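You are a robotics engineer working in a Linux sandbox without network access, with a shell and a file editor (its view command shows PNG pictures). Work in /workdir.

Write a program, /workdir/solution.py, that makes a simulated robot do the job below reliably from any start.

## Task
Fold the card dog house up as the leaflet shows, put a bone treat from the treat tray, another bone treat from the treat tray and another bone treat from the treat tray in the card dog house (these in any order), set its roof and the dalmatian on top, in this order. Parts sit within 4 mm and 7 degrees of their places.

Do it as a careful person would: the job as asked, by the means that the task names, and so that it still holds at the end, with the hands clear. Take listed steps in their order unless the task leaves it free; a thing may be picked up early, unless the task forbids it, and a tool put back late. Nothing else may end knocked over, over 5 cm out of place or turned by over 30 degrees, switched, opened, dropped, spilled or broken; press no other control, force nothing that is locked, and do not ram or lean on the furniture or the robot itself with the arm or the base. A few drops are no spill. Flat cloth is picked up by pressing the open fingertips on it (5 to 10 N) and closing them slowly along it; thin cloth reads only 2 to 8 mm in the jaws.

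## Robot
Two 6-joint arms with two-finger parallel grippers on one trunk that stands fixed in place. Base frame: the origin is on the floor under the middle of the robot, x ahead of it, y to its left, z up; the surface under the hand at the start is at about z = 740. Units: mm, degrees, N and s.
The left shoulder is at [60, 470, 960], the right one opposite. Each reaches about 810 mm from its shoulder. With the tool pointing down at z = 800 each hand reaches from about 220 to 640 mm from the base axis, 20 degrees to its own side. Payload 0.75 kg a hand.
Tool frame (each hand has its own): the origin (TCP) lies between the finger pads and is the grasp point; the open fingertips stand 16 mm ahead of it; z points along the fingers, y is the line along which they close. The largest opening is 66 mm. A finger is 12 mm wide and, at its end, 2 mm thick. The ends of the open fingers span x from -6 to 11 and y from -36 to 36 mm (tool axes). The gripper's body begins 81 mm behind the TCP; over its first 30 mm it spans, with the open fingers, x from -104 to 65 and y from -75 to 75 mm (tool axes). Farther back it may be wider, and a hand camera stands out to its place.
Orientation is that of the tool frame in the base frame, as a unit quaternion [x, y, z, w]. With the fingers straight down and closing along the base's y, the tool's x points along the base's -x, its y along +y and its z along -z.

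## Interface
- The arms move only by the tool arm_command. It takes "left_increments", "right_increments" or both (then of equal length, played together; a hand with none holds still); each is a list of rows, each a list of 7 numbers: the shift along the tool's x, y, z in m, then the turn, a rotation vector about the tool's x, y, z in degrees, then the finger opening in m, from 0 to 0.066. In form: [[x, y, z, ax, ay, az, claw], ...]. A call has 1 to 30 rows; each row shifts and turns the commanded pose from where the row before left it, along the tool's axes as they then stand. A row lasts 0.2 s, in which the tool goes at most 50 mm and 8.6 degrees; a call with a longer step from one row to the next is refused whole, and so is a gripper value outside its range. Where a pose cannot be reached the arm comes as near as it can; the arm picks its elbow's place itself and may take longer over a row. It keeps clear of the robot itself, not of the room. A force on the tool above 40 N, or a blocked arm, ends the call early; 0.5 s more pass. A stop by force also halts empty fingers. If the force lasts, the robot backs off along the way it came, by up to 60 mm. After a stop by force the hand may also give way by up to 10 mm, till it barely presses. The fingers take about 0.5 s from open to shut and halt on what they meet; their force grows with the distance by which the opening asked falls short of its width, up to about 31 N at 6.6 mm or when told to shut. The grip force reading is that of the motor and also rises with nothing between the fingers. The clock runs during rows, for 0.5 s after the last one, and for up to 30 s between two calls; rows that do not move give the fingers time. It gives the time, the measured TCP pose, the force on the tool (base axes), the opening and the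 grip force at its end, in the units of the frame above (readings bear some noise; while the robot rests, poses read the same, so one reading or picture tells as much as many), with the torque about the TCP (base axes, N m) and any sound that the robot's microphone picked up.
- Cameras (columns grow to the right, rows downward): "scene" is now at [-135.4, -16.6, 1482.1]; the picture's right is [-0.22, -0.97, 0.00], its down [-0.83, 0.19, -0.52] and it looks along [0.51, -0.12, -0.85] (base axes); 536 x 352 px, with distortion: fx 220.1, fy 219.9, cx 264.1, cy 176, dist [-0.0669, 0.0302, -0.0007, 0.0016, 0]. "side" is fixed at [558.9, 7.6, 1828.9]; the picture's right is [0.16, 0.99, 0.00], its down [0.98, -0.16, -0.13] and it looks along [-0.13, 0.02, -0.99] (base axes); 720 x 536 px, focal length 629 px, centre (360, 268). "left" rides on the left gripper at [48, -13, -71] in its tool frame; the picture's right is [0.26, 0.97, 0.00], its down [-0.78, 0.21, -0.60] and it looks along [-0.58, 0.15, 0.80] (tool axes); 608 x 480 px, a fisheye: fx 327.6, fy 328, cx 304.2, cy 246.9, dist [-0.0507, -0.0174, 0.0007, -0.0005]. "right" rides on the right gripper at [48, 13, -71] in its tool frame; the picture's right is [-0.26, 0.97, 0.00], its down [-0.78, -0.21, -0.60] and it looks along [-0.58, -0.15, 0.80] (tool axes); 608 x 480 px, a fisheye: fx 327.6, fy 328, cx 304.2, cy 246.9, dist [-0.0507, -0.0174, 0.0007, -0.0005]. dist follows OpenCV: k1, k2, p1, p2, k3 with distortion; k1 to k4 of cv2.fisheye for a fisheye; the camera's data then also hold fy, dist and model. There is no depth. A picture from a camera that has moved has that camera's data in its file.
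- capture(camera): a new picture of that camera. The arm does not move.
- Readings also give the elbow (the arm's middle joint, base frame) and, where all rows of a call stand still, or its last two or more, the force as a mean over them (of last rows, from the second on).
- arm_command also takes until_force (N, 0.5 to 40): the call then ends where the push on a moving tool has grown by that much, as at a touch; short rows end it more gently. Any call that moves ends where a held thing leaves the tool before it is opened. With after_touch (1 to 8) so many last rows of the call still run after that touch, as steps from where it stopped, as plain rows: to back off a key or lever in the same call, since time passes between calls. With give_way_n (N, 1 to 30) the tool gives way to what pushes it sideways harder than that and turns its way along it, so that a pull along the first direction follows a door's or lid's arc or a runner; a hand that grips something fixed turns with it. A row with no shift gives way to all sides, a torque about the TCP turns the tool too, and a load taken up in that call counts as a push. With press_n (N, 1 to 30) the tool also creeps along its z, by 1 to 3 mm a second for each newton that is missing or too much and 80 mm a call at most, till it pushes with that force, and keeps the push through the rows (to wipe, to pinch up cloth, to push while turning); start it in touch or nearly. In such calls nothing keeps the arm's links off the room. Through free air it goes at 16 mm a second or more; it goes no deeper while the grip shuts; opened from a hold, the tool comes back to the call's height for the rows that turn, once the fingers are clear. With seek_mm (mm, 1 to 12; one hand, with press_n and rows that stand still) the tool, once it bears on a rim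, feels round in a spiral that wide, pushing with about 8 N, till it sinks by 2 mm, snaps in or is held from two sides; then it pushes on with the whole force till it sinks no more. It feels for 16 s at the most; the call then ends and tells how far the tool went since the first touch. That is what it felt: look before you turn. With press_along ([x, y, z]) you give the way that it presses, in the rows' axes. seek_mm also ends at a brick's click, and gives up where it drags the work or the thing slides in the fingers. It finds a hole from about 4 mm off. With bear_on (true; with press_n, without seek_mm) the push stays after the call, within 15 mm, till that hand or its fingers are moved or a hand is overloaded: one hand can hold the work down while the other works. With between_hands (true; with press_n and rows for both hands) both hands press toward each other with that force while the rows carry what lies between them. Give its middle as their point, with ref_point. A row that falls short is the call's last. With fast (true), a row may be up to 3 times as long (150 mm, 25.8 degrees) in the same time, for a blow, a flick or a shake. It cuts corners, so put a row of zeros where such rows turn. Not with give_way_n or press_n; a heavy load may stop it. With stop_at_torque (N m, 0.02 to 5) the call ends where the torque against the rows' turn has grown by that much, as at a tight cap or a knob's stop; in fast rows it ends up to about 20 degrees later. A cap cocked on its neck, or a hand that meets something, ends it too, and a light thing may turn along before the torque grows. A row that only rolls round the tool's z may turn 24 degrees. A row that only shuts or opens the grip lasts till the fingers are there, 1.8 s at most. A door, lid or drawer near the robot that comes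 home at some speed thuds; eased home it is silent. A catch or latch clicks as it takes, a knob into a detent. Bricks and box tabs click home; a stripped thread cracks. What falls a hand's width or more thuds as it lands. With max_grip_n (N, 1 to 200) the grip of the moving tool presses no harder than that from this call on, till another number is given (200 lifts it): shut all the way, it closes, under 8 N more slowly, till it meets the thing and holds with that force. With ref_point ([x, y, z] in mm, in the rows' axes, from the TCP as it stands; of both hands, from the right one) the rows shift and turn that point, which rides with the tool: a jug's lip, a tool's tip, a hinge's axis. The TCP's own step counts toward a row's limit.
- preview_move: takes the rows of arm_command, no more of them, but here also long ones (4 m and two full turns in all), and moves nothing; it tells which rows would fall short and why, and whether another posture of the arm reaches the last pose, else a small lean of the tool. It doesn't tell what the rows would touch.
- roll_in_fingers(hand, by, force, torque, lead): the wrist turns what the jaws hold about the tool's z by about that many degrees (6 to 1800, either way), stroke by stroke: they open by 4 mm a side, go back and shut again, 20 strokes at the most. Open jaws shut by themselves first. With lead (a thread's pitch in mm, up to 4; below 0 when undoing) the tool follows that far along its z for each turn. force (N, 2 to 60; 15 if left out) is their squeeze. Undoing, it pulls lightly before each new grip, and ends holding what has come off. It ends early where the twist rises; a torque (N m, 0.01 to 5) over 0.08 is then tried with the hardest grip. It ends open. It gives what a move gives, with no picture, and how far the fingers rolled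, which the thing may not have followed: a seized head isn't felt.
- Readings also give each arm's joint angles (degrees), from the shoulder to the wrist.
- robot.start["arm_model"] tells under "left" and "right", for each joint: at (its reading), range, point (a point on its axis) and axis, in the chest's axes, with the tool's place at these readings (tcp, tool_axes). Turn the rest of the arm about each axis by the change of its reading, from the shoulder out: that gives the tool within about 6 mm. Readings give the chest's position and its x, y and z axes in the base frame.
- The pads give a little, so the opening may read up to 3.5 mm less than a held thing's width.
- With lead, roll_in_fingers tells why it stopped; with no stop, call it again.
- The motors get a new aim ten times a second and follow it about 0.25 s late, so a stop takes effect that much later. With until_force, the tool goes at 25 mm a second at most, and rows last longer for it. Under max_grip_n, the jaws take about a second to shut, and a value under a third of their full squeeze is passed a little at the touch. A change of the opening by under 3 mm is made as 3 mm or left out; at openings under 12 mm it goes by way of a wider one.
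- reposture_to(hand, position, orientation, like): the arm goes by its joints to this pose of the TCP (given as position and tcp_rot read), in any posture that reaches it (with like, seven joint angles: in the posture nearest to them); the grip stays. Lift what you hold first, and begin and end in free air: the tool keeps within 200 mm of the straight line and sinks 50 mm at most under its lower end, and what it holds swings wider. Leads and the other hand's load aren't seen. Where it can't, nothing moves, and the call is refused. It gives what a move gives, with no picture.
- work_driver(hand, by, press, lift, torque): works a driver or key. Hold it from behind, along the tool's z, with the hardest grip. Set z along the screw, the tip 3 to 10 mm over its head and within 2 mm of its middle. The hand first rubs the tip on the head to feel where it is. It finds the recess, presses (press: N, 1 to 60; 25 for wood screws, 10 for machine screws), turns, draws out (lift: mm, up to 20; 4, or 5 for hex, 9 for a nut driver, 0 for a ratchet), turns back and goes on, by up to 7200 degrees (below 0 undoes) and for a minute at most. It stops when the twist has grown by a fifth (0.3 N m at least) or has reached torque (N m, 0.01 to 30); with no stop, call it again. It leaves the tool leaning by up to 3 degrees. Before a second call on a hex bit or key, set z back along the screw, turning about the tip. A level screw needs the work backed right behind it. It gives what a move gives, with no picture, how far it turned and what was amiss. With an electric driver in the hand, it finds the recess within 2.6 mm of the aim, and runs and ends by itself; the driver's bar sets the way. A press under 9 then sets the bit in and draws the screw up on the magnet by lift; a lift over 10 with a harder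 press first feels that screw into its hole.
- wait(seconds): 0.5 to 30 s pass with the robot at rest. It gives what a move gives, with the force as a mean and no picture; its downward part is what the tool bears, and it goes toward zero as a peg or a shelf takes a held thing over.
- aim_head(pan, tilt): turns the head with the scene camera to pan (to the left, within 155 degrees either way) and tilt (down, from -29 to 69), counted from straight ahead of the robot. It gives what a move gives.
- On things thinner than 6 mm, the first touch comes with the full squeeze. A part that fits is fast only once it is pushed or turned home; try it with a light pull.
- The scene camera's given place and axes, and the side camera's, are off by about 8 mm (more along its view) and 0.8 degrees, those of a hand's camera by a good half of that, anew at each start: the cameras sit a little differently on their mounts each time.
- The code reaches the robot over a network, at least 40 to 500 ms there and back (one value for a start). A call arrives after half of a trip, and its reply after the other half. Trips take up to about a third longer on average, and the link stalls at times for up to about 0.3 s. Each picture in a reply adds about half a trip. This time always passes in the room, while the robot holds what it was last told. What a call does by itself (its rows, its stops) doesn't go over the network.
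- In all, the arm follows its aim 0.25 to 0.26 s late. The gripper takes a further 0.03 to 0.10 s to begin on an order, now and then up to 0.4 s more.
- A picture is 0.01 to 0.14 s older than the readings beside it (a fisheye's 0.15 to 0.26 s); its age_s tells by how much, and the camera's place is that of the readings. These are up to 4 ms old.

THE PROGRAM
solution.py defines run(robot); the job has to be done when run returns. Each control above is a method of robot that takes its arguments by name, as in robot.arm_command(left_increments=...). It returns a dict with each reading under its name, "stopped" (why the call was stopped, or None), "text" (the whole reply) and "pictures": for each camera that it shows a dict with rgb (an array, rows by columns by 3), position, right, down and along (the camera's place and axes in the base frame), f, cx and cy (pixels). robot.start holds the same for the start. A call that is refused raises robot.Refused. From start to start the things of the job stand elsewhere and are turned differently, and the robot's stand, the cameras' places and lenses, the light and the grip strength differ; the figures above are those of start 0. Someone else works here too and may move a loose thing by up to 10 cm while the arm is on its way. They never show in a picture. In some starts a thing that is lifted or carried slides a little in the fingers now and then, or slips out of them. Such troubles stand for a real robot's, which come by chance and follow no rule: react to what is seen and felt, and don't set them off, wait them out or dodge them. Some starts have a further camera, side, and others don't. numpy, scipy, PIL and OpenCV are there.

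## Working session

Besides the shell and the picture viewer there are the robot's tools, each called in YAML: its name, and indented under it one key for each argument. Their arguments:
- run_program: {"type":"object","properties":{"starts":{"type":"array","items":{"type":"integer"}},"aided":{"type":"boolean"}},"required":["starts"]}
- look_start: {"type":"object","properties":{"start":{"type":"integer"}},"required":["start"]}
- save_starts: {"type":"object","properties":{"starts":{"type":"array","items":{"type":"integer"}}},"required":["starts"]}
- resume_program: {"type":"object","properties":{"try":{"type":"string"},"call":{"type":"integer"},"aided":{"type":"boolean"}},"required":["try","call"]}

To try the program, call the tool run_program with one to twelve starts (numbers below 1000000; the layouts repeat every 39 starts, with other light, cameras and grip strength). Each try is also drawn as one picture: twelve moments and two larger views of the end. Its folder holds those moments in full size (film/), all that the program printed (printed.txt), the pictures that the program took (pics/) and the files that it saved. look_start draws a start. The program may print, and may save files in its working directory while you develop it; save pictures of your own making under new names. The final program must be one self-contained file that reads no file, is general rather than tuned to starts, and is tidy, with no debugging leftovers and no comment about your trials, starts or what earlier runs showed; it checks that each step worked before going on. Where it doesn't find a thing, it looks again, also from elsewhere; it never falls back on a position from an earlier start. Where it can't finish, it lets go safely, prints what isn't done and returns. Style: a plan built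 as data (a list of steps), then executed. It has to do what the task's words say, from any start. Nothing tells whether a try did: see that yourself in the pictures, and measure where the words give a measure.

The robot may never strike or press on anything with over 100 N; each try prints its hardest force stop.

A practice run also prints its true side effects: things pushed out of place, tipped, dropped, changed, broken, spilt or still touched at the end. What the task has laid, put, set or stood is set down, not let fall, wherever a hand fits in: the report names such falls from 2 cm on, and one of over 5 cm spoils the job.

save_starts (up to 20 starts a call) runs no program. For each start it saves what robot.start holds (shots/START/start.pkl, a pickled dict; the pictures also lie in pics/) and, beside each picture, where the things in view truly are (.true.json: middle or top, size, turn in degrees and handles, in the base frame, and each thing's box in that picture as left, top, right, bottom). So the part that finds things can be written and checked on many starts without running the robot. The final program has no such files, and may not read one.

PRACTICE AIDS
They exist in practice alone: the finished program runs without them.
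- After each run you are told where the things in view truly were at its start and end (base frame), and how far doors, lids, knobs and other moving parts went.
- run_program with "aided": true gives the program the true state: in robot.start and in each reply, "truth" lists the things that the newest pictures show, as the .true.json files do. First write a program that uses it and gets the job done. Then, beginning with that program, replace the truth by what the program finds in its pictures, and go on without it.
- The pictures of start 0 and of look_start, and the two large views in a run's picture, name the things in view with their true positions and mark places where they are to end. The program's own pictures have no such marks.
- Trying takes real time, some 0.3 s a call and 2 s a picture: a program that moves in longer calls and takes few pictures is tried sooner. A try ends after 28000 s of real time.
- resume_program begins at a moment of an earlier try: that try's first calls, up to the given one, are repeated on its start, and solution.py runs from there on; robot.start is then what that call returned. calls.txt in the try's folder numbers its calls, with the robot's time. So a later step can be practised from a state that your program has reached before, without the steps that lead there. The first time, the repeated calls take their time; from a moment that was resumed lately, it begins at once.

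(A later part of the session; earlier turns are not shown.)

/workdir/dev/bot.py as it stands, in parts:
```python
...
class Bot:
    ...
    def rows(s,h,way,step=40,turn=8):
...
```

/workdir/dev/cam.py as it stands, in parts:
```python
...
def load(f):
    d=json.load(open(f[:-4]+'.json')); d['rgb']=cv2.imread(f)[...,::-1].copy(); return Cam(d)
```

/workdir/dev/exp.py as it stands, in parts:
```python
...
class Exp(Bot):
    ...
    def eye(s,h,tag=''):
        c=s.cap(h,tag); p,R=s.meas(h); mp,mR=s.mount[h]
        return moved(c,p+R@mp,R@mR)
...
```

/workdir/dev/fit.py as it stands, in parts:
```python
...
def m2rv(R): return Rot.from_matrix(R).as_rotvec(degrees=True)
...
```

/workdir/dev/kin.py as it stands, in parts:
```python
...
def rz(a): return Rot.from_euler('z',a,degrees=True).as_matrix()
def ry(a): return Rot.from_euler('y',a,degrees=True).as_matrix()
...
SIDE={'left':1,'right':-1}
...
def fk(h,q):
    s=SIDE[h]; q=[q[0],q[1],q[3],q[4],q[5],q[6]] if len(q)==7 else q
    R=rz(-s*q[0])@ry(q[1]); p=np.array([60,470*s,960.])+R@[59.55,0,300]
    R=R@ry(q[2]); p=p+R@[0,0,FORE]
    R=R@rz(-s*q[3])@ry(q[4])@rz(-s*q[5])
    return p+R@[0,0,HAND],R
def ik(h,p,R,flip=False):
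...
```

run_program:
  starts: [30,25,2]
  aided: true

```text
start 30: the program ran to its end; ended at 236 s after 153 calls; force stops 0; side effects: none; picture: runs/008_start30/film.png
truly, at the start (base frame, mm): card dog house middle [395.0, -55.0, 741.0], turned 28.0 degrees; bone treat middle [463.0, 232.0, 753.0], turned -134.0 degrees; card dog house inside top [394.0, -51.0, 742.0], turned 28.0 degrees; bone treat middle [421.0, 278.0, 753.0], turned -141.0 degrees; bone treat middle [505.0, 186.0, 753.0], turned -127.0 degrees; red dog house roof middle [457.0, -481.0, 792.0], turned 96.0 degrees; stamped dalmatian middle [295.0, -465.0, 804.0], turned -71.0 degrees; card dog house left front ear middle [351.0, -169.0, 741.0], turned to -0.0 degrees (shut 90.0, open 0.0); card dog house left outer wall middle [310.0, -100.0, 741.0], turned to 0.0 degrees (shut 90.0, open 0.0); card dog house left wall top middle [285.0, -114.0, 741.0], turned to -0.0 degrees (shut 90.0, open 0.0); card dog house left inner wall middle [260.0, -127.0, 741.0], turned to -0.0 degrees (shut 90.0, open 0.0); card dog house front gable middle [441.0, -141.0, 741.0], turned to -0.0 degrees (shut 90.0, open 0.0); card dog house left back ear middle [276.0, -27.0, 741.0], turned to 0.0 degrees (shut 90.0, open 0.0); card dog house back gable middle [350.0, 32.0, 741.0], turned to -0.0 degrees (shut 90.0, open 0.0); card dog house right back ear middle [440.0, 60.0, 741.0], turned to 0.0 degrees (shut 90.0, open 0.0); card dog house right front ear middle [515.0, -82.0, 741.0], turned to 0.0 degrees (shut 90.0, open 0.0)
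truly, at the end (base frame, mm): card dog house middle [395.0, -55.0, 741.0], turned 28.0 degrees; bone treat middle [463.0, 232.0, 753.0], turned -134.0 degrees; card dog house inside top [394.0, -51.0, 742.0], turned 28.0 degrees; bone treat middle [421.0, 278.0, 753.0], turned -141.0 degrees; bone treat middle [505.0, 186.0, 753.0], turned -127.0 degrees; red dog house roof middle [457.0, -481.0, 792.0], turned 96.0 degrees; stamped dalmatian middle [295.0, -465.0, 804.0], turned -71.0 degrees; roof holder middle [368.0, -439.0, 754.0], turned -71.0 degrees; treat tray middle [463.0, 232.0, 746.0], turned -134.0 degrees; card dog house left front ear middle [351.0, -169.0, 741.0], turned to -0.0 degrees (shut 90.0, open 0.0); card dog house front gable middle [441.0, -141.0, 741.0], turned to -0.0 degrees (shut 90.0, open 0.0); card dog house left inner wall middle [260.0, -127.0, 741.0], turned to -0.0 degrees (shut 90.0, open 0.0); card dog house left wall top middle [285.0, -114.0, 741.0], turned to -0.0 degrees (shut 90.0, open 0.0); card dog house left outer wall middle [310.0, -100.0, 741.0], turned to 0.0 degrees (shut 90.0, open 0.0); card dog house right back ear middle [440.0, 60.0, 741.0], turned to 0.0 degrees (shut 90.0, open 0.0)
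truly, parts that move: card dog house left front ear turns from 90 (shut) to 0 (open) degrees: -0 at the start, -0 to -0 on the way, -0 at the end; card dog house left outer wall turns from 90 (shut) to 0 (open) degrees: 0 at the start, 0 to 0 on the way, 0 at the end; card dog house left wall top turns from 90 (shut) to 0 (open) degrees: -0 at the start, -0 to -0 on the way, -0 at the end; card dog house left inner wall turns from 90 (shut) to 0 (open) degrees: -0 at the start, -0 to -0 on the way, -0 at the end; card dog house front gable turns from 90 (shut) to 0 (open) degrees: -0 at the start, -0 to -0 on the way, -0 at the end; card dog house left back ear turns from 90 (shut) to 0 (open) degrees: 0 at the start, 0 to 0 on the way, 0 at the end; card dog house back gable turns from 90 (shut) to 0 (open) degrees: -0 at the start, -0 to -0 on the way, -0 at the end; card dog house right back ear turns from 90 (shut) to 0 (open) degrees: 0 at the start, 0 to 0 on the way, 0 at the end
MOUNT {'left': ([46.82, -15.39, -72.04], [-31.44, -24.7, 72.54]), 'right': ([53.33, 7.4, -76.3], [-25.81, -33.72, 101.27])}
t2 repost l [ 330.  400. 1020.] e [ 0.4 -0.4 -4.7] F [4.2, -1.6, 1.6] g 66.1  
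t4 repost r [ 330. -400. 1020.] e [-0.3  0.  -5. ] F [4.0, 0.4, 1.0] g 66.1

start 25: the program ran to its end; ended at 231 s after 151 calls; force stops 0; side effects: none; picture: runs/008_start25/film.png
truly, at the start (base frame, mm): card dog house middle [439.0, 36.0, 741.0], turned 62.0 degrees; bone treat middle [514.0, 325.0, 753.0], turned 48.0 degrees; card dog house inside top [435.0, 38.0, 742.0], turned 62.0 degrees; bone treat middle [557.0, 281.0, 753.0], turned 41.0 degrees; bone treat middle [470.0, 369.0, 753.0], turned 55.0 degrees; red dog house roof middle [511.0, -438.0, 792.0], turned 123.0 degrees; stamped dalmatian middle [392.0, -390.0, 804.0], turned -80.0 degrees; card dog house left inner wall middle [368.0, -100.0, 741.0], turned to -0.0 degrees (shut 90.0, open 0.0); card dog house left wall top middle [381.0, -75.0, 741.0], turned to -0.0 degrees (shut 90.0, open 0.0); card dog house left outer wall middle [394.0, -50.0, 741.0], turned to 0.0 degrees (shut 90.0, open 0.0); card dog house left back ear middle [325.0, -9.0, 741.0], turned to 0.0 degrees (shut 90.0, open 0.0); card dog house left front ear middle [467.0, -84.0, 741.0], turned to -0.0 degrees (shut 90.0, open 0.0); card dog house back gable middle [352.0, 81.0, 741.0], turned to -0.0 degrees (shut 90.0, open 0.0); card dog house right back ear middle [411.0, 155.0, 741.0], turned to 0.0 degrees (shut 90.0, open 0.0); card dog house front gable middle [526.0, -9.0, 741.0], turned to -0.0 degrees (shut 90.0, open 0.0); roof holder middle [469.0, -376.0, 754.0], turned -80.0 degrees
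truly, at the end (base frame, mm): card dog house middle [439.0, 36.0, 741.0], turned 62.0 degrees; bone treat middle [514.0, 325.0, 753.0], turned 48.0 degrees; card dog house inside top [435.0, 38.0, 742.0], turned 62.0 degrees; bone treat middle [557.0, 281.0, 753.0], turned 41.0 degrees; bone treat middle [470.0, 369.0, 753.0], turned 55.0 degrees; red dog house roof middle [511.0, -438.0, 792.0], turned 123.0 degrees; stamped dalmatian middle [392.0, -390.0, 804.0], turned -80.0 degrees; roof holder middle [469.0, -376.0, 754.0], turned -80.0 degrees; treat tray middle [514.0, 325.0, 746.0], turned 48.0 degrees; card dog house right back ear middle [411.0, 155.0, 741.0], turned to 0.0 degrees (shut 90.0, open 0.0); card dog house right inner wall middle [510.0, 172.0, 741.0], turned to -0.0 degrees (shut 90.0, open 0.0); card dog house left inner wall middle [368.0, -100.0, 741.0], turned to -0.0 degrees (shut 90.0, open 0.0); card dog house right wall top middle [497.0, 147.0, 741.0], turned to -0.0 degrees (shut 90.0, open 0.0); card dog house right outer wall middle [484.0, 122.0, 741.0], turned to 0.0 degrees (shut 90.0, open 0.0); card dog house back gable middle [352.0, 81.0, 741.0], turned to -0.0 degrees (shut 90.0, open 0.0); card dog house left wall top middle [381.0, -75.0, 741.0], turned to -0.0 degrees (shut 90.0, open 0.0)
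truly, parts that move: card dog house left inner wall turns from 90 (shut) to 0 (open) degrees: -0 at the start, -0 to -0 on the way, -0 at the end; card dog house left wall top turns from 90 (shut) to 0 (open) degrees: -0 at the start, -0 to -0 on the way, -0 at the end; card dog house left outer wall turns from 90 (shut) to 0 (open) degrees: 0 at the start, 0 to 0 on the way, 0 at the end; card dog house left back ear turns from 90 (shut) to 0 (open) degrees: 0 at the start, 0 to 0 on the way, 0 at the end; card dog house left front ear turns from 90 (shut) to 0 (open) degrees: -0 at the start, -0 to -0 on the way, -0 at the end; card dog house back gable turns from 90 (shut) to 0 (open) degrees: -0 at the start, -0 to -0 on the way, -0 at the end; card dog house right back ear turns from 90 (shut) to 0 (open) degrees: 0 at the start, 0 to 0 on the way, 0 at the end; card dog house front gable turns from 90 (shut) to 0 (open) degrees: -0 at the start, -0 to -0 on the way, -0 at the end
MOUNT {'left': ([46.49, -12.87, -70.8], [-31.89, -23.79, 72.34]), 'right': ([48.0, 8.34, -70.55], [-26.0, -33.86, 100.99])}
t2 repost l [ 330.  400. 1020.] e [-0.2 -0.4 -4.9] F [3.7, -0.1, 1.0] g 66.0  
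t4 repost r [ 330. -400. 1020.] e [ 0.5 -0.1 -4.7] F [3.5, 1.2, 1.6] g 66.0

start 2: the program ran to its end; ended at 252 s after 155 calls; force stops 0; side effects: none; picture: runs/008_start2/film.png
truly, at the start (base frame, mm): card dog house middle [391.0, -10.0, 741.0], turned -81.0 degrees; bone treat middle [459.0, 278.0, 753.0], turned -148.0 degrees; card dog house inside top [395.0, -9.0, 742.0], turned -81.0 degrees; bone treat middle [414.0, 394.0, 753.0], turned -162.0 degrees; bone treat middle [437.0, 336.0, 753.0], turned -155.0 degrees; red dog house roof middle [429.0, -374.0, 792.0], turned 140.0 degrees; stamped dalmatian middle [276.0, -347.0, 804.0], turned -93.0 degrees; card dog house front gable middle [295.0, -26.0, 741.0], turned to -0.0 degrees (shut 90.0, open 0.0); card dog house right front ear middle [327.0, -115.0, 741.0], turned to 0.0 degrees (shut 90.0, open 0.0); card dog house left front ear middle [297.0, 68.0, 741.0], turned to -0.0 degrees (shut 90.0, open 0.0); card dog house left inner wall middle [366.0, 141.0, 741.0], turned to -0.0 degrees (shut 90.0, open 0.0); card dog house left wall top middle [371.0, 114.0, 741.0], turned to -0.0 degrees (shut 90.0, open 0.0); card dog house right outer wall middle [407.0, -106.0, 741.0], turned to 0.0 degrees (shut 90.0, open 0.0); card dog house left outer wall middle [376.0, 86.0, 741.0], turned to 0.0 degrees (shut 90.0, open 0.0); card dog house right wall top middle [412.0, -134.0, 741.0], turned to -0.0 degrees (shut 90.0, open 0.0); card dog house right inner wall middle [416.0, -161.0, 741.0], turned to -0.0 degrees (shut 90.0, open 0.0)
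truly, at the end (base frame, mm): card dog house middle [391.0, -10.0, 741.0], turned -81.0 degrees; bone treat middle [459.0, 278.0, 753.0], turned -148.0 degrees; card dog house inside top [395.0, -9.0, 742.0], turned -81.0 degrees; bone treat middle [414.0, 394.0, 753.0], turned -162.0 degrees; bone treat middle [437.0, 336.0, 753.0], turned -155.0 degrees; red dog house roof middle [429.0, -374.0, 792.0], turned 140.0 degrees; stamped dalmatian middle [276.0, -347.0, 804.0], turned -93.0 degrees; roof holder middle [354.0, -351.0, 754.0], turned -93.0 degrees; treat tray middle [437.0, 336.0, 746.0], turned -155.0 degrees; card dog house right inner wall middle [416.0, -161.0, 741.0], turned to -0.0 degrees (shut 90.0, open 0.0); card dog house left inner wall middle [366.0, 141.0, 741.0], turned to -0.0 degrees (shut 90.0, open 0.0); card dog house right wall top middle [412.0, -134.0, 741.0], turned to -0.0 degrees (shut 90.0, open 0.0); card dog house right front ear middle [327.0, -115.0, 741.0], turned to 0.0 degrees (shut 90.0, open 0.0); card dog house left wall top middle [371.0, 114.0, 741.0], turned to -0.0 degrees (shut 90.0, open 0.0); card dog house right outer wall middle [407.0, -106.0, 741.0], turned to 0.0 degrees (shut 90.0, open 0.0); card dog house left outer wall middle [376.0, 86.0, 741.0], turned to 0.0 degrees (shut 90.0, open 0.0)
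truly, parts that move: card dog house front gable turns from 90 (shut) to 0 (open) degrees: -0 at the start, -0 to -0 on the way, -0 at the end; card dog house right front ear turns from 90 (shut) to 0 (open) degrees: 0 at the start, 0 to 0 on the way, 0 at the end; card dog house left front ear turns from 90 (shut) to 0 (open) degrees: -0 at the start, -0 to -0 on the way, -0 at the end; card dog house left inner wall turns from 90 (shut) to 0 (open) degrees: -0 at the start, -0 to -0 on the way, -0 at the end; card dog house left wall top turns from 90 (shut) to 0 (open) degrees: -0 at the start, -0 to -0 on the way, -0 at the end; card dog house right outer wall turns from 90 (shut) to 0 (open) degrees: 0 at the start, 0 to 0 on the way, 0 at the end; card dog house left outer wall turns from 90 (shut) to 0 (open) degrees: 0 at the start, 0 to 0 on the way, 0 at the end; card dog house right wall top turns from 90 (shut) to 0 (open) degrees: -0 at the start, -0 to -0 on the way, -0 at the end
MOUNT {'left': ([47.46, -11.07, -79.02], [-31.32, -24.16, 72.02]), 'right': ([41.79, 15.22, -71.5], [-25.47, -33.72, 100.94])}
t2 repost l [ 330.  400. 1020.] e [ 0.6 -0.9 -4.6] F [3.2, -1.2, 1.1] g 65.9  
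t4 repost r [ 330. -400. 1020.] e [ 0.5  0.8 -5.2] F [3.0, 1.2, 1.9] g 65.9
```

```bash
cd /workdir; cat >> dev/kin.py <<'E'
def jac(h,q):
    p,R=fk(h,q); J=np.zeros((6,6))
    for j in range(6):
        e=np.zeros(6); e[j]=.01; p2,R2=fk(h,q+e)
        J[:3,j]=(p2-p)/.01; J[3:,j]=Rot.from_matrix(R2@R.T).as_rotvec(degrees=True)/.01
    return J
E
cat > dev/an.py <<'E'
from fit import *
np.set_printoptions(precision=2,suppress=True,linewidth=220)
for s in (30,2):
  D=pickle.load(open(f'runs/008_start{s}/arm.pkl','rb'))
  for h in SIDE:
    E=[];T=[];prev=None;rows=[]
    for d in D:
        if d['h']!=h: continue
        st=d['state']; q=np.delete(np.array(st[h+'_joint angles']),2); qc=ik(h,*d['cmd'])[0]
        J=jac(h,q); tau=J[:3].T@st[h+'_ft_force']*57.3/1000+J[3:].T@st[h+'_wrist_torque']
        E.append(qc-q);T.append(-tau); rows.append((d['tag'],qc-prev if prev is not None else qc*0,qc-q,-tau,np.array(st[h+'_position'])-d['cmd'][0])); prev=qc
    E=np.array(E);T=np.array(T)
    print(s,h,'Kp',np.array([np.polyfit(E[:,j],T[:,j],1) for j in range(6)]).T.ravel(),'corr',np.array([np.corrcoef(E[:,j],T[:,j])[0,1] for j in range(6)]))
    if s==30 and h=='left':
        for r in rows[:26]: print(r[0][:3],np.round(r[1],1),r[2],r[3],r[4])
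E
python3 dev/an.py
```

```text
30 left Kp [ 0.39  0.38  2.18  0.11 -1.2  -0.03  0.01  0.18  0.29  0.03 -0.36  0.01] corr [ 0.19  0.34  0.85  0.27 -0.45 -0.23]
big [ 0.  0.  0.  0.  0. -0.] [-0.37 -0.85 -0.36  0.42 -0.6  -0.53] [ 0.09 -1.19 -2.22  0.21 -1.59  0.03] [ -4.86   2.47 -10.62]
big [  4.4  -5.4  19.5  25.6 -10.   69.6] [ 0.21 -2.42  0.5   0.27 -0.59  0.27] [ 0.9  -0.15  1.62 -0.01  1.33  0.02] [ -1.52   4.5  -20.32]
big [ 12.7   7.7 -10.5 -50.3  -5.2 -16.9] [-0.   -0.45 -0.93 -0.17 -0.04 -0.35] [ 0.74 -0.57 -1.8  -0.04 -1.39 -0.03] [ -3.72   5.37 -10.09]
big [ -0.5   0.  -10.7  22.4   7.1 105.2] [-0.05 -0.93 -1.14 -0.04  0.19  0.7 ] [-0.16 -0.65 -1.13  0.03 -0.81  0.05] [ -3.8    4.51 -15.57]
sma [ 0.   0.2  0.4  0.  -0.6 -0. ] [-0.05 -0.72 -0.66 -0.11 -0.1   0.55] [-0.09 -0.64 -1.15  0.05 -0.85  0.01] [ -3.5    3.61 -11.37]
sma [ 0.   0.2  0.4  0.  -0.6 -0. ] [-0.05 -0.5  -0.3  -0.09 -0.38  0.2 ] [-0.22  0.5  -0.33 -0.09 -0.59  0.  ] [-2.5   2.81 -7.07]
sma [ 0.   0.2  0.3  0.  -0.6 -0. ] [-0.05 -0.67  0.05 -0.07 -0.35  0.15] [ 0.16  0.82  0.29  0.04 -0.17  0.  ] [-1.9   1.61 -6.77]
sma [ 0.   0.2  0.3  0.  -0.6 -0. ] [-0.05 -0.43 -0.02 -0.05 -0.32  0.1 ] [-0.09  1.43  0.98 -0.08  0.2  -0.02] [-1.6   1.41 -4.57]
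sma [ 0.  -0.2 -0.3 -0.   0.6  0. ] [-0.05 -0.67 -0.35 -0.07  0.25  0.15] [ 0.1   0.51  0.14 -0.02 -0.02  0.02] [-1.8   1.71 -8.97]
sma [ 0.  -0.2 -0.3 -0.   0.6  0. ] [-0.05 -0.9  -0.7  -0.09  0.12  0.2 ] [-0.1  -0.74 -1.13 -0.03 -0.63 -0.02] [ -2.6    3.51 -13.67]
sma [ 0.  -0.2 -0.4 -0.   0.6  0. ] [-0.05 -1.22 -0.86 -0.11  0.1   0.25] [-0.45 -0.71 -1.33 -0.17 -0.85 -0.04] [ -3.5    4.61 -17.37]
sma [ 0.  -0.2 -0.4 -0.   0.6  0. ] [-0.05 -1.43 -0.54 -0.14 -0.01  0.2 ] [-0.24 -0.85 -1.59 -0.08 -1.03 -0.02] [ -3.1    3.91 -17.87]
wai [0. 0. 0. 0. 0. 0.] [-0.05 -1.43 -0.34 -0.14 -0.11  0.2 ] [-0.13 -1.05 -1.26 -0.01 -0.65 -0.02] [ -2.9    3.61 -16.87]
big [ -15.     2.7   -6.5    2.2    9.1 -141.8] [-0.03 -0.89 -0.15  0.15 -0.38  0.07] [-0.3  -0.65 -2.01  0.01 -1.7  -0.02] [-2.37  2.54 -9.95]
big [ 12.8  -4.4  16.9 -22.   -8.5 -39.9] [ 0.09 -2.43  0.49 -0.34 -0.42 -0.04] [-0.61  0.13  2.03 -0.03  1.64 -0.02] [ -2.29   4.62 -21.56]
big [ -7.8  12.4 -25.5  14.6  18.5 -56.6] [-0.07 -0.33 -1.18  0.17  0.55 -0.16] [ 0.11 -1.56 -2.71  0.07 -2.15 -0.  ] [-2.42  2.85 -9.03]
big [  1.7 -27.8  46.1  -2.1 -40.5  85.4] [ 0.23 -2.39  0.54 -0.06 -0.62  0.47] [ 0.7  -0.55  1.57  0.18  1.15 -0.03] [  0.09   3.77 -20.54]
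sma [ 0.   0.3  0.3 -0.  -0.6  0. ] [ 0.23 -2.05  0.61 -0.09 -0.72  0.32] [-0.2  -0.35  1.25 -0.04  0.83  0.02] [  0.19   2.87 -16.04]
sma [ 0.   0.3  0.3 -0.  -0.6  0. ] [ 0.13 -1.62  0.66 -0.13 -0.71  0.37] [ 0.36  0.9   1.76  0.08  0.83 -0.03] [  0.39   1.97 -12.44]
sma [ 0.   0.3  0.2 -0.  -0.6  0. ] [ 0.13 -1.27  0.41 -0.06 -0.7   0.22] [ 0.19  0.98  1.42  0.02  0.58 -0.03] [ -0.31   2.17 -10.44]
sma [ 0.   0.4  0.2 -0.  -0.6  0. ] [ 0.13 -0.92  0.54 -0.1  -0.59  0.37] [ 0.26  1.04  1.18  0.03  0.41 -0.04] [ 0.19  1.37 -6.64]
sma [ 0.  -0.4 -0.2  0.   0.6 -0. ] [ 0.13 -1.27  0.21 -0.06 -0.2   0.22] [-0.08 -0.27 -0.02 -0.04  0.14 -0.02] [ -0.31   1.67 -10.94]
sma [ 0.  -0.3 -0.2  0.   0.6 -0. ] [ 0.03 -1.62 -0.04 -0.03 -0.11  0.17] [-0.02 -0.65  0.2   0.    0.38 -0.  ] [ -1.51   3.07 -15.64]
sma [ 0.  -0.3 -0.3  0.   0.6 -0. ] [ 0.03 -1.95 -0.29  0.11 -0.22  0.02] [ 0.17 -1.01 -0.38  0.07  0.13  0.03] [ -2.91   4.87 -20.44]
sma [ 0.  -0.3 -0.3  0.   0.6 -0. ] [ 0.03 -2.29 -0.46  0.14 -0.12 -0.03] [-0.   -1.55 -1.03  0.01 -0.16  0.01] [ -3.61   6.07 -24.54]
wai [0. 0. 0. 0. 0. 0.] [ 0.03 -2.19 -0.36  0.14 -0.22 -0.03] [-0.36 -1.04 -0.38 -0.07  0.13  0.02] [ -3.31   5.37 -23.24]
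30 right Kp [-0.26  0.54  1.51  0.11 -0.36 -0.03 -0.03  0.47  0.72 -0.01  0.14  0.01] corr [-0.11  0.47  0.6   0.26 -0.14 -0.29]
2 left Kp [-0.01  0.39  2.32  0.04 -1.22  0.03 -0.12  0.25  1.22  0.03  0.13 -0.  ] corr [-0.    0.36  0.81  0.09 -0.39  0.35]
2 right Kp [-0.23  0.48  1.87  0.12 -0.54  0.05  0.02  0.44  0.28 -0.01 -0.11  0.01] corr [-0.12  0.44  0.67  0.22 -0.21  0.54]
```

```bash
cd /workdir; cat > dev/an.py <<'E'
from fit import *
np.set_printoptions(precision=2,suppress=True,linewidth=220)
def levers(h,q):
    s=SIDE[h]; r=np.radians
    R=rz(-s*q[0])@ry(q[1]+q[2]); ax4=R[:,2]; R5=R@rz(-s*q[3]); z=(R5@ry(q[4]))[:,2]
    t=np.cross(z,[0,0,-1.])
    return np.sin(r(q[1]+11)),np.sin(r(q[1]+q[2])),t@R[:,1],t@ax4*-s,t@R5[:,1]
for s in (30,25,2):
  D=pickle.load(open(f'runs/008_start{s}/arm.pkl','rb'))
  for h in SIDE:
    prev=None;A=[];E=[];dQ=[]
    for d in D:
        if d['h']!=h: continue
        st=d['state']; q=np.delete(np.array(st[h+'_joint angles']),2); qc=ik(h,d['cmd'][0]+[0,0,-4.8],d['cmd'][1])[0]
        if d['tag']=='big' and prev is not None: A.append(levers(h,q)); E.append(qc-q); dQ.append(qc-prev)
        prev=qc
    A=np.array(A);E=np.array(E);dQ=np.array(dQ); out=[]
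    for j in range(6):
        m=np.abs(dQ[:,j])>2; sg=np.sign(dQ[:,j])
        X=np.stack([sg,sg*0+1]+{1:[A[:,0]-.7],2:[A[:,2]],3:[A[:,3]],4:[A[:,4]]}.get(j,[]),1)
        c=np.linalg.lstsq(X[m],E[m,j],rcond=None)[0]; out.append(f'{c} ±{np.std(E[m,j]-X[m]@c):.2f}')
    print(s,h[0],' '.join(out))
print('reading error')
for s in (30,25,2):
  D=pickle.load(open(f'runs/008_start{s}/arm.pkl','rb'))
  for h in SIDE:
    prev=None; S=[]
    for d in D:
        if d['h']!=h: continue
        st=d['state']; q=np.delete(np.array(st[h+'_joint angles']),2)
        if 'fit' in d and d['fit'][2]>70 and d['tag']=='big':
            p,R=np.array(st[h+'_position']),Rot.from_quat(st[h+'_tcp_rot']).as_matrix(); hp,hR=d['fit'][:2]; p0,R0=d['H']
            C=R0@hR.T; S.append((q,p0+C@(p-hp)-p,m2rv(C),R,np.sign(q-prev) if prev is not None else q*0,levers(h,q)))
        prev=q
    Y=np.array([np.r_[x[1],x[2]] for x in S]); W=np.r_[1,1,1,3,3,3.]
    if s==30:
        for x in S[:6]: print(x[0],x[1],x[2],x[2]@x[3])
    def tryfit(name,f):
        X=np.vstack([f(x)*W[:,None] for x in S]); y=(Y*W).ravel(); c=np.linalg.solve(X.T@X+.02*np.eye(X.shape[1]),X.T@y); r=(y-X@c).reshape(-1,6)/W
        print(s,h[0],len(S),name,'res',r.std(0),'c',c)
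    def tl(x): B=np.zeros((6,6)); B[:3,:3]=x[3]; B[3:,3:]=x[3]; return B
    I=np.eye(6)
    tryfit('joints',lambda x:jac(h,x[0]))
    tryfit('joints+base',lambda x:np.c_[jac(h,x[0]),I[:,:3]])
    tryfit('joints+tool+base',lambda x:np.c_[jac(h,x[0]),tl(x),I[:,:3]])
    tryfit('j+t+b+grav',lambda x:np.c_[jac(h,x[0]),tl(x),I[:,:3],jac(h,x[0])[:,[1,2,3,4]]*np.array(x[5])[[0,2,3,4]]])
E
python3 dev/an.py
```

```text
30 l [ 0.17 -0.04] ±0.11 [ 0.89 -0.88 -1.58] ±0.22 [ 0.51  0.21 -0.66] ±0.36 [ 0.24  0.03 -0.97] ±0.20 [ 0.2  -0.71 -0.48] ±0.29 [0.14 0.  ] ±0.38
30 r [0.17 0.02] ±0.07 [ 0.89 -0.74 -2.07] ±0.18 [ 0.34 -0.13  0.39] ±0.30 [ 0.35  0.17 -0.85] ±0.29 [ 0.13 -0.65 -1.44] ±0.24 [ 0.1  -0.06] ±0.48
25 l [ 0.06 -0.02] ±0.14 [ 0.84 -0.73 -2.1 ] ±0.13 [ 0.32  0.02 -0.39] ±0.20 [ 0.25 -0.02 -0.7 ] ±0.17 [ 0.34 -0.69 -0.32] ±0.19 [0.18 0.07] ±0.25
25 r [ 0.15 -0.08] ±0.06 [ 0.82 -0.69 -1.25] ±0.09 [ 0.41 -0.15 -0.16] ±0.13 [ 0.12 -0.18 -3.18] ±0.27 [ 0.4  -0.83  0.62] ±0.08 [ 0.32 -0.28] ±0.53
2 l [0.1  0.05] ±0.11 [ 0.87 -0.71 -2.13] ±0.16 [ 0.36 -0.03 -0.09] ±0.31 [ 0.2  -0.04 -0.45] ±0.12 [ 0.24 -0.78 -0.25] ±0.22 [0.23 0.05] ±0.29
2 r [ 0.15 -0.08] ±0.11 [ 0.94 -0.89 -2.06] ±0.18 [ 0.45  0.35 -0.4 ] ±0.35 [ 0.22  0.12 -1.76] ±0.28 [ 0.13 -0.89 -0.69] ±0.28 [ 0.14 -0.19] ±0.44
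reading error
[ 44.5  45.4  56.1   6.1  72.8 -61. ] [-2.46 -5.24  3.24] [-2.98 -1.72 -1.81] [-2.13 -2.54  2.03]
[48.3 41.6 74.7 31.9 62.8  7.8] [ 0.35 -6.61  3.28] [-3.2  -2.47 -0.36] [ 1.66 -2.99  2.19]
[ 61.2  47.3  65.6 -18.   57.1  -8.5] [-8.03 -6.78  1.18] [-2.35  0.41 -2.45] [ 1.09 -2.84  1.56]
[60.7 47.8 55.1  4.3 64.  95.7] [-6.32 -8.84  3.33] [-3.6  -1.26 -2.26] [3.42 1.63 2.3 ]
[ 45.7  50.5  47.6   6.3  73.7 -45.5] [-3.04 -6.95  3.2 ] [-3.1  -1.6  -2.18] [-1.18 -3.17  2.34]
[ 58.4  47.6  63.9 -15.2  65.2 -85.3] [-5.63 -9.29  1.49] [-2.86 -0.24 -2.66] [-3.14 -1.38  1.88]
30 l 16 joints res [1.33 1.58 0.7  0.36 0.27 0.34] c [ 0.32 -1.53  2.59  1.52 -4.19 -2.55]
30 l 16 joints+base res [0.72 0.77 0.45 0.24 0.22 0.21] c [ -0.6    0.35  -0.21   1.51  -3.39  -3.3  -12.35   1.12   3.31]
30 l 16 joints+tool+base res [0.35 0.55 0.46 0.1  0.16 0.15] c [ -0.46   0.35  -0.31   1.53  -3.38  -1.18   0.91   0.02  -1.23   0.06   0.34   1.99 -11.6    1.7    1.64]
30 l 16 j+t+b+grav res [0.36 0.52 0.43 0.09 0.15 0.14] c [ -0.45   0.02  -0.4    1.58  -3.38  -1.25   0.93   0.03  -0.14   0.04   0.37   1.9  -11.49   2.03   2.64   0.41   0.4    0.4    0.14]
[ 53.1  41.1  74.4  -0.9  64.8 -79. ] [0.7  0.22 0.03] [-2.34 -3.   -1.47] [0.62 3.75 1.49]
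[ 50.   34.1  87.   -3.2  61.1 -80.8] [ 0.26  3.59 -1.09] [-1.96 -3.03 -0.68] [0.88 3.47 0.84]
[ 43.2   7.5 122.1  23.5  28.  -96.9] [-3.34  4.21 -3.44] [-2.01 -0.86  0.16] [-0.46  1.98 -0.83]
[ 48.3  43.1  60.9   0.3  79.8 -42.4] [-0.2   0.78 -2.12] [-2.18 -2.77 -1.45] [2.67 2.13 1.68]
[  56.7   31.7   79.2   -7.9   71.2 -110.6] [ 0.82  1.35 -0.87] [-0.81 -3.76 -1.6 ] [-0.32  3.7   1.89]
[  58.2   53.5   50.5  -26.7   76.2 -134.7] [-0.74  4.59  3.8 ] [ 0.14 -3.61 -1.6 ] [-1.65  2.79  2.26]
30 r 16 joints res [0.93 1.11 0.65 0.33 0.24 0.24] c [ 1.49  0.29 -0.16 -3.76 -0.33  4.14]
30 r 16 joints+base res [0.88 1.06 0.6  0.32 0.2  0.22] c [ 0.98  0.09 -0.24 -3.77 -0.07  3.66 -3.49  2.93 -2.24]
30 r 16 joints+tool+base res [0.69 1.02 0.6  0.28 0.2  0.23] c [ 0.97  0.17 -0.43 -3.6  -0.01  2.06  0.66  0.32  0.03  0.03  0.25  1.52 -3.64  2.63 -2.36]
30 r 16 j+t+b+grav res [0.67 1.04 0.6  0.24 0.18 0.22] c [ 0.98 -0.06 -0.35 -3.55 -0.02  1.91  0.71  0.37  2.06  0.02  0.31  1.68 -3.23  2.71 -0.72  0.17  0.42  0.79 -0.27]
25 l 16 joints res [1.15 1.25 0.52 0.22 0.38 0.22] c [ 0.96 -0.97  1.84 -0.95 -3.11 -1.08]
25 l 16 joints+base res [0.68 0.64 0.53 0.21 0.37 0.13] c [ 0.81  0.06 -0.33 -0.98 -2.14 -1.16 -5.26  3.25 -1.45]
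25 l 16 joints+tool+base res [0.55 0.35 0.5  0.13 0.18 0.08] c [ 0.75  0.28 -0.55 -0.88 -2.16 -0.82  0.73  0.02 -1.25  0.04  0.38  0.43 -6.09  3.33 -1.7 ]
25 l 16 j+t+b+grav res [0.54 0.33 0.47 0.13 0.18 0.08] c [ 0.74  0.64 -0.79 -0.89 -2.21 -0.85  0.7   0.08 -0.91  0.04  0.38  0.41 -6.72  3.81  0.08 -0.1   0.37 -0.06 -0.26]
25 r 16 joints res [0.67 0.64 0.7  0.27 0.4  0.13] c [ 0.3   0.88 -1.12 -2.09  1.96  0.59]
25 r 16 joints+base res [0.69 0.48 0.6  0.25 0.35 0.12] c [-0.12  0.18 -0.18 -1.95  1.87  0.08 -0.42  5.09 -1.48]
25 r 16 joints+tool+base res [0.62 0.35 0.48 0.13 0.15 0.12] c [-0.18  0.04  0.1  -1.95  1.61  0.17  0.64  0.02  0.91 -0.04  0.41 -0.17 -0.59  5.69 -0.57]
25 r 16 j+t+b+grav res [0.66 0.31 0.44 0.13 0.12 0.1 ] c [-0.14 -0.05  0.23 -1.9   1.5   0.18  0.62  0.03  1.59 -0.06  0.42 -0.11 -0.19  5.51 -0.32 -0.02 -0.15  0.6   0.6 ]
2 l 16 joints res [0.82 0.85 0.53 0.25 0.41 0.09] c [ 1.59  0.31 -0.17 -4.24 -0.8   3.61]
2 l 16 joints+base res [0.56 0.81 0.44 0.22 0.42 0.08] c [ 1.38 -0.39  0.34 -4.26 -0.6   3.42 -0.46 -2.82 -4.05]
2 l 16 joints+tool+base res [0.61 0.56 0.38 0.16 0.17 0.09] c [ 1.25 -0.24  0.3  -4.1  -0.73  1.19  0.46  0.15 -0.57  0.08  0.46 -2.05 -1.44 -3.1  -3.47]
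2 l 16 j+t+b+grav res [0.62 0.56 0.36 0.16 0.16 0.09] c [ 1.25 -0.47  0.31 -4.11 -0.71  1.2   0.46  0.15 -0.63  0.08  0.45 -2.05 -1.4  -3.16 -3.88  0.22  0.18 -0.05 -0.15]
2 r 16 joints res [1.03 1.26 0.51 0.16 0.26 0.12] c [ 0.16 -0.85  1.35  0.61 -2.1   0.91]
2 r 16 joints+base res [0.89 0.53 0.54 0.12 0.27 0.15] c [-0.33 -0.35  0.24  0.57 -1.66  0.49 -5.98 -0.27 -1.13]
2 r 16 joints+tool+base res [0.73 0.35 0.6  0.1  0.16 0.12] c [-0.4  -0.32  0.13  0.72 -1.67  0.35  0.75  0.34 -1.53 -0.04  0.28  0.01 -6.48  0.03 -2.91]
2 r 16 j+t+b+grav res [0.68 0.36 0.57 0.09 0.15 0.11] c [-0.41  0.11 -0.26  0.75 -1.7   0.39  0.81  0.33 -0.74 -0.07  0.31 -0.07 -7.34 -0.94 -0.62 -0.09  0.52 -0.06 -0.4 ]
```

```bash
cd /workdir; cat > dev/an2.py <<'E'
from fit import *
np.set_printoptions(precision=2,suppress=True,linewidth=220)
for s in (30,25,2):
  D=pickle.load(open(f'runs/008_start{s}/arm.pkl','rb'))
  for h in SIDE:
    E=[];T=[];T2=[];G=[];k=0
    for d in D:
        if d['h']!=h: continue
        st=d['state']; q=ik(h,np.array(st[h+'_position']),Rot.from_quat(st[h+'_tcp_rot']).as_matrix())[0]; qc=ik(h,d['cmd'][0]+[0,0,-4.8],d['cmd'][1])[0]
        J=jac(h,q); F=np.array(st[h+'_ft_force']); M=np.array(st[h+'_wrist_torque'])
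        if d['tag']=='big': k+=1
        E.append(qc-q);T.append(-J[:3].T@F*57.3/1000);T2.append(-J[3:].T@M);G.append(k)
    E,T,T2,G=map(np.array,(E,T,T2,G))
    m=np.isin(G,[4,8,12,16])
    for A in (E,T,T2):
        for g in np.unique(G): A[G==g]-=A[G==g].mean(0)
    out=[]
    for j in (1,2,4):
        X=np.c_[T[m,j],T2[m,j]]; c=np.linalg.lstsq(X,E[m,j],rcond=None)[0]; out.append(f'J{j+1} deg/Nm {c} ±{np.std(E[m,j]-X@c):.2f} of {E[m,j].std():.2f}')
    print(s,h[0],*out)
E
python3 dev/an2.py
```

```text
30 l J2 deg/Nm [0.48 0.28] ±0.33 of 0.51 J3 deg/Nm [0.33 0.33] ±0.17 of 0.30 J5 deg/Nm [-0.01  1.27] ±0.15 of 0.22
30 r J2 deg/Nm [0.53 0.55] ±0.32 of 0.52 J3 deg/Nm [ 0.09 -0.93] ±0.19 of 0.27 J5 deg/Nm [0.05 1.59] ±0.12 of 0.25
25 l J2 deg/Nm [ 0.35 -0.24] ±0.27 of 0.42 J3 deg/Nm [ 0.26 -0.19] ±0.19 of 0.31 J5 deg/Nm [-0.01  1.5 ] ±0.11 of 0.24
25 r J2 deg/Nm [0.55 1.26] ±0.33 of 0.49 J3 deg/Nm [ 0.16 -0.5 ] ±0.14 of 0.25 J5 deg/Nm [0.1  1.49] ±0.15 of 0.22
2 l J2 deg/Nm [0.42 0.74] ±0.34 of 0.46 J3 deg/Nm [ 0.27 -0.32] ±0.14 of 0.34 J5 deg/Nm [-0.08  1.57] ±0.11 of 0.24
2 r J2 deg/Nm [ 0.34 -0.76] ±0.36 of 0.50 J3 deg/Nm [ 0.25 -0.33] ±0.27 of 0.36 J5 deg/Nm [-0.04  1.78] ±0.19 of 0.28
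```

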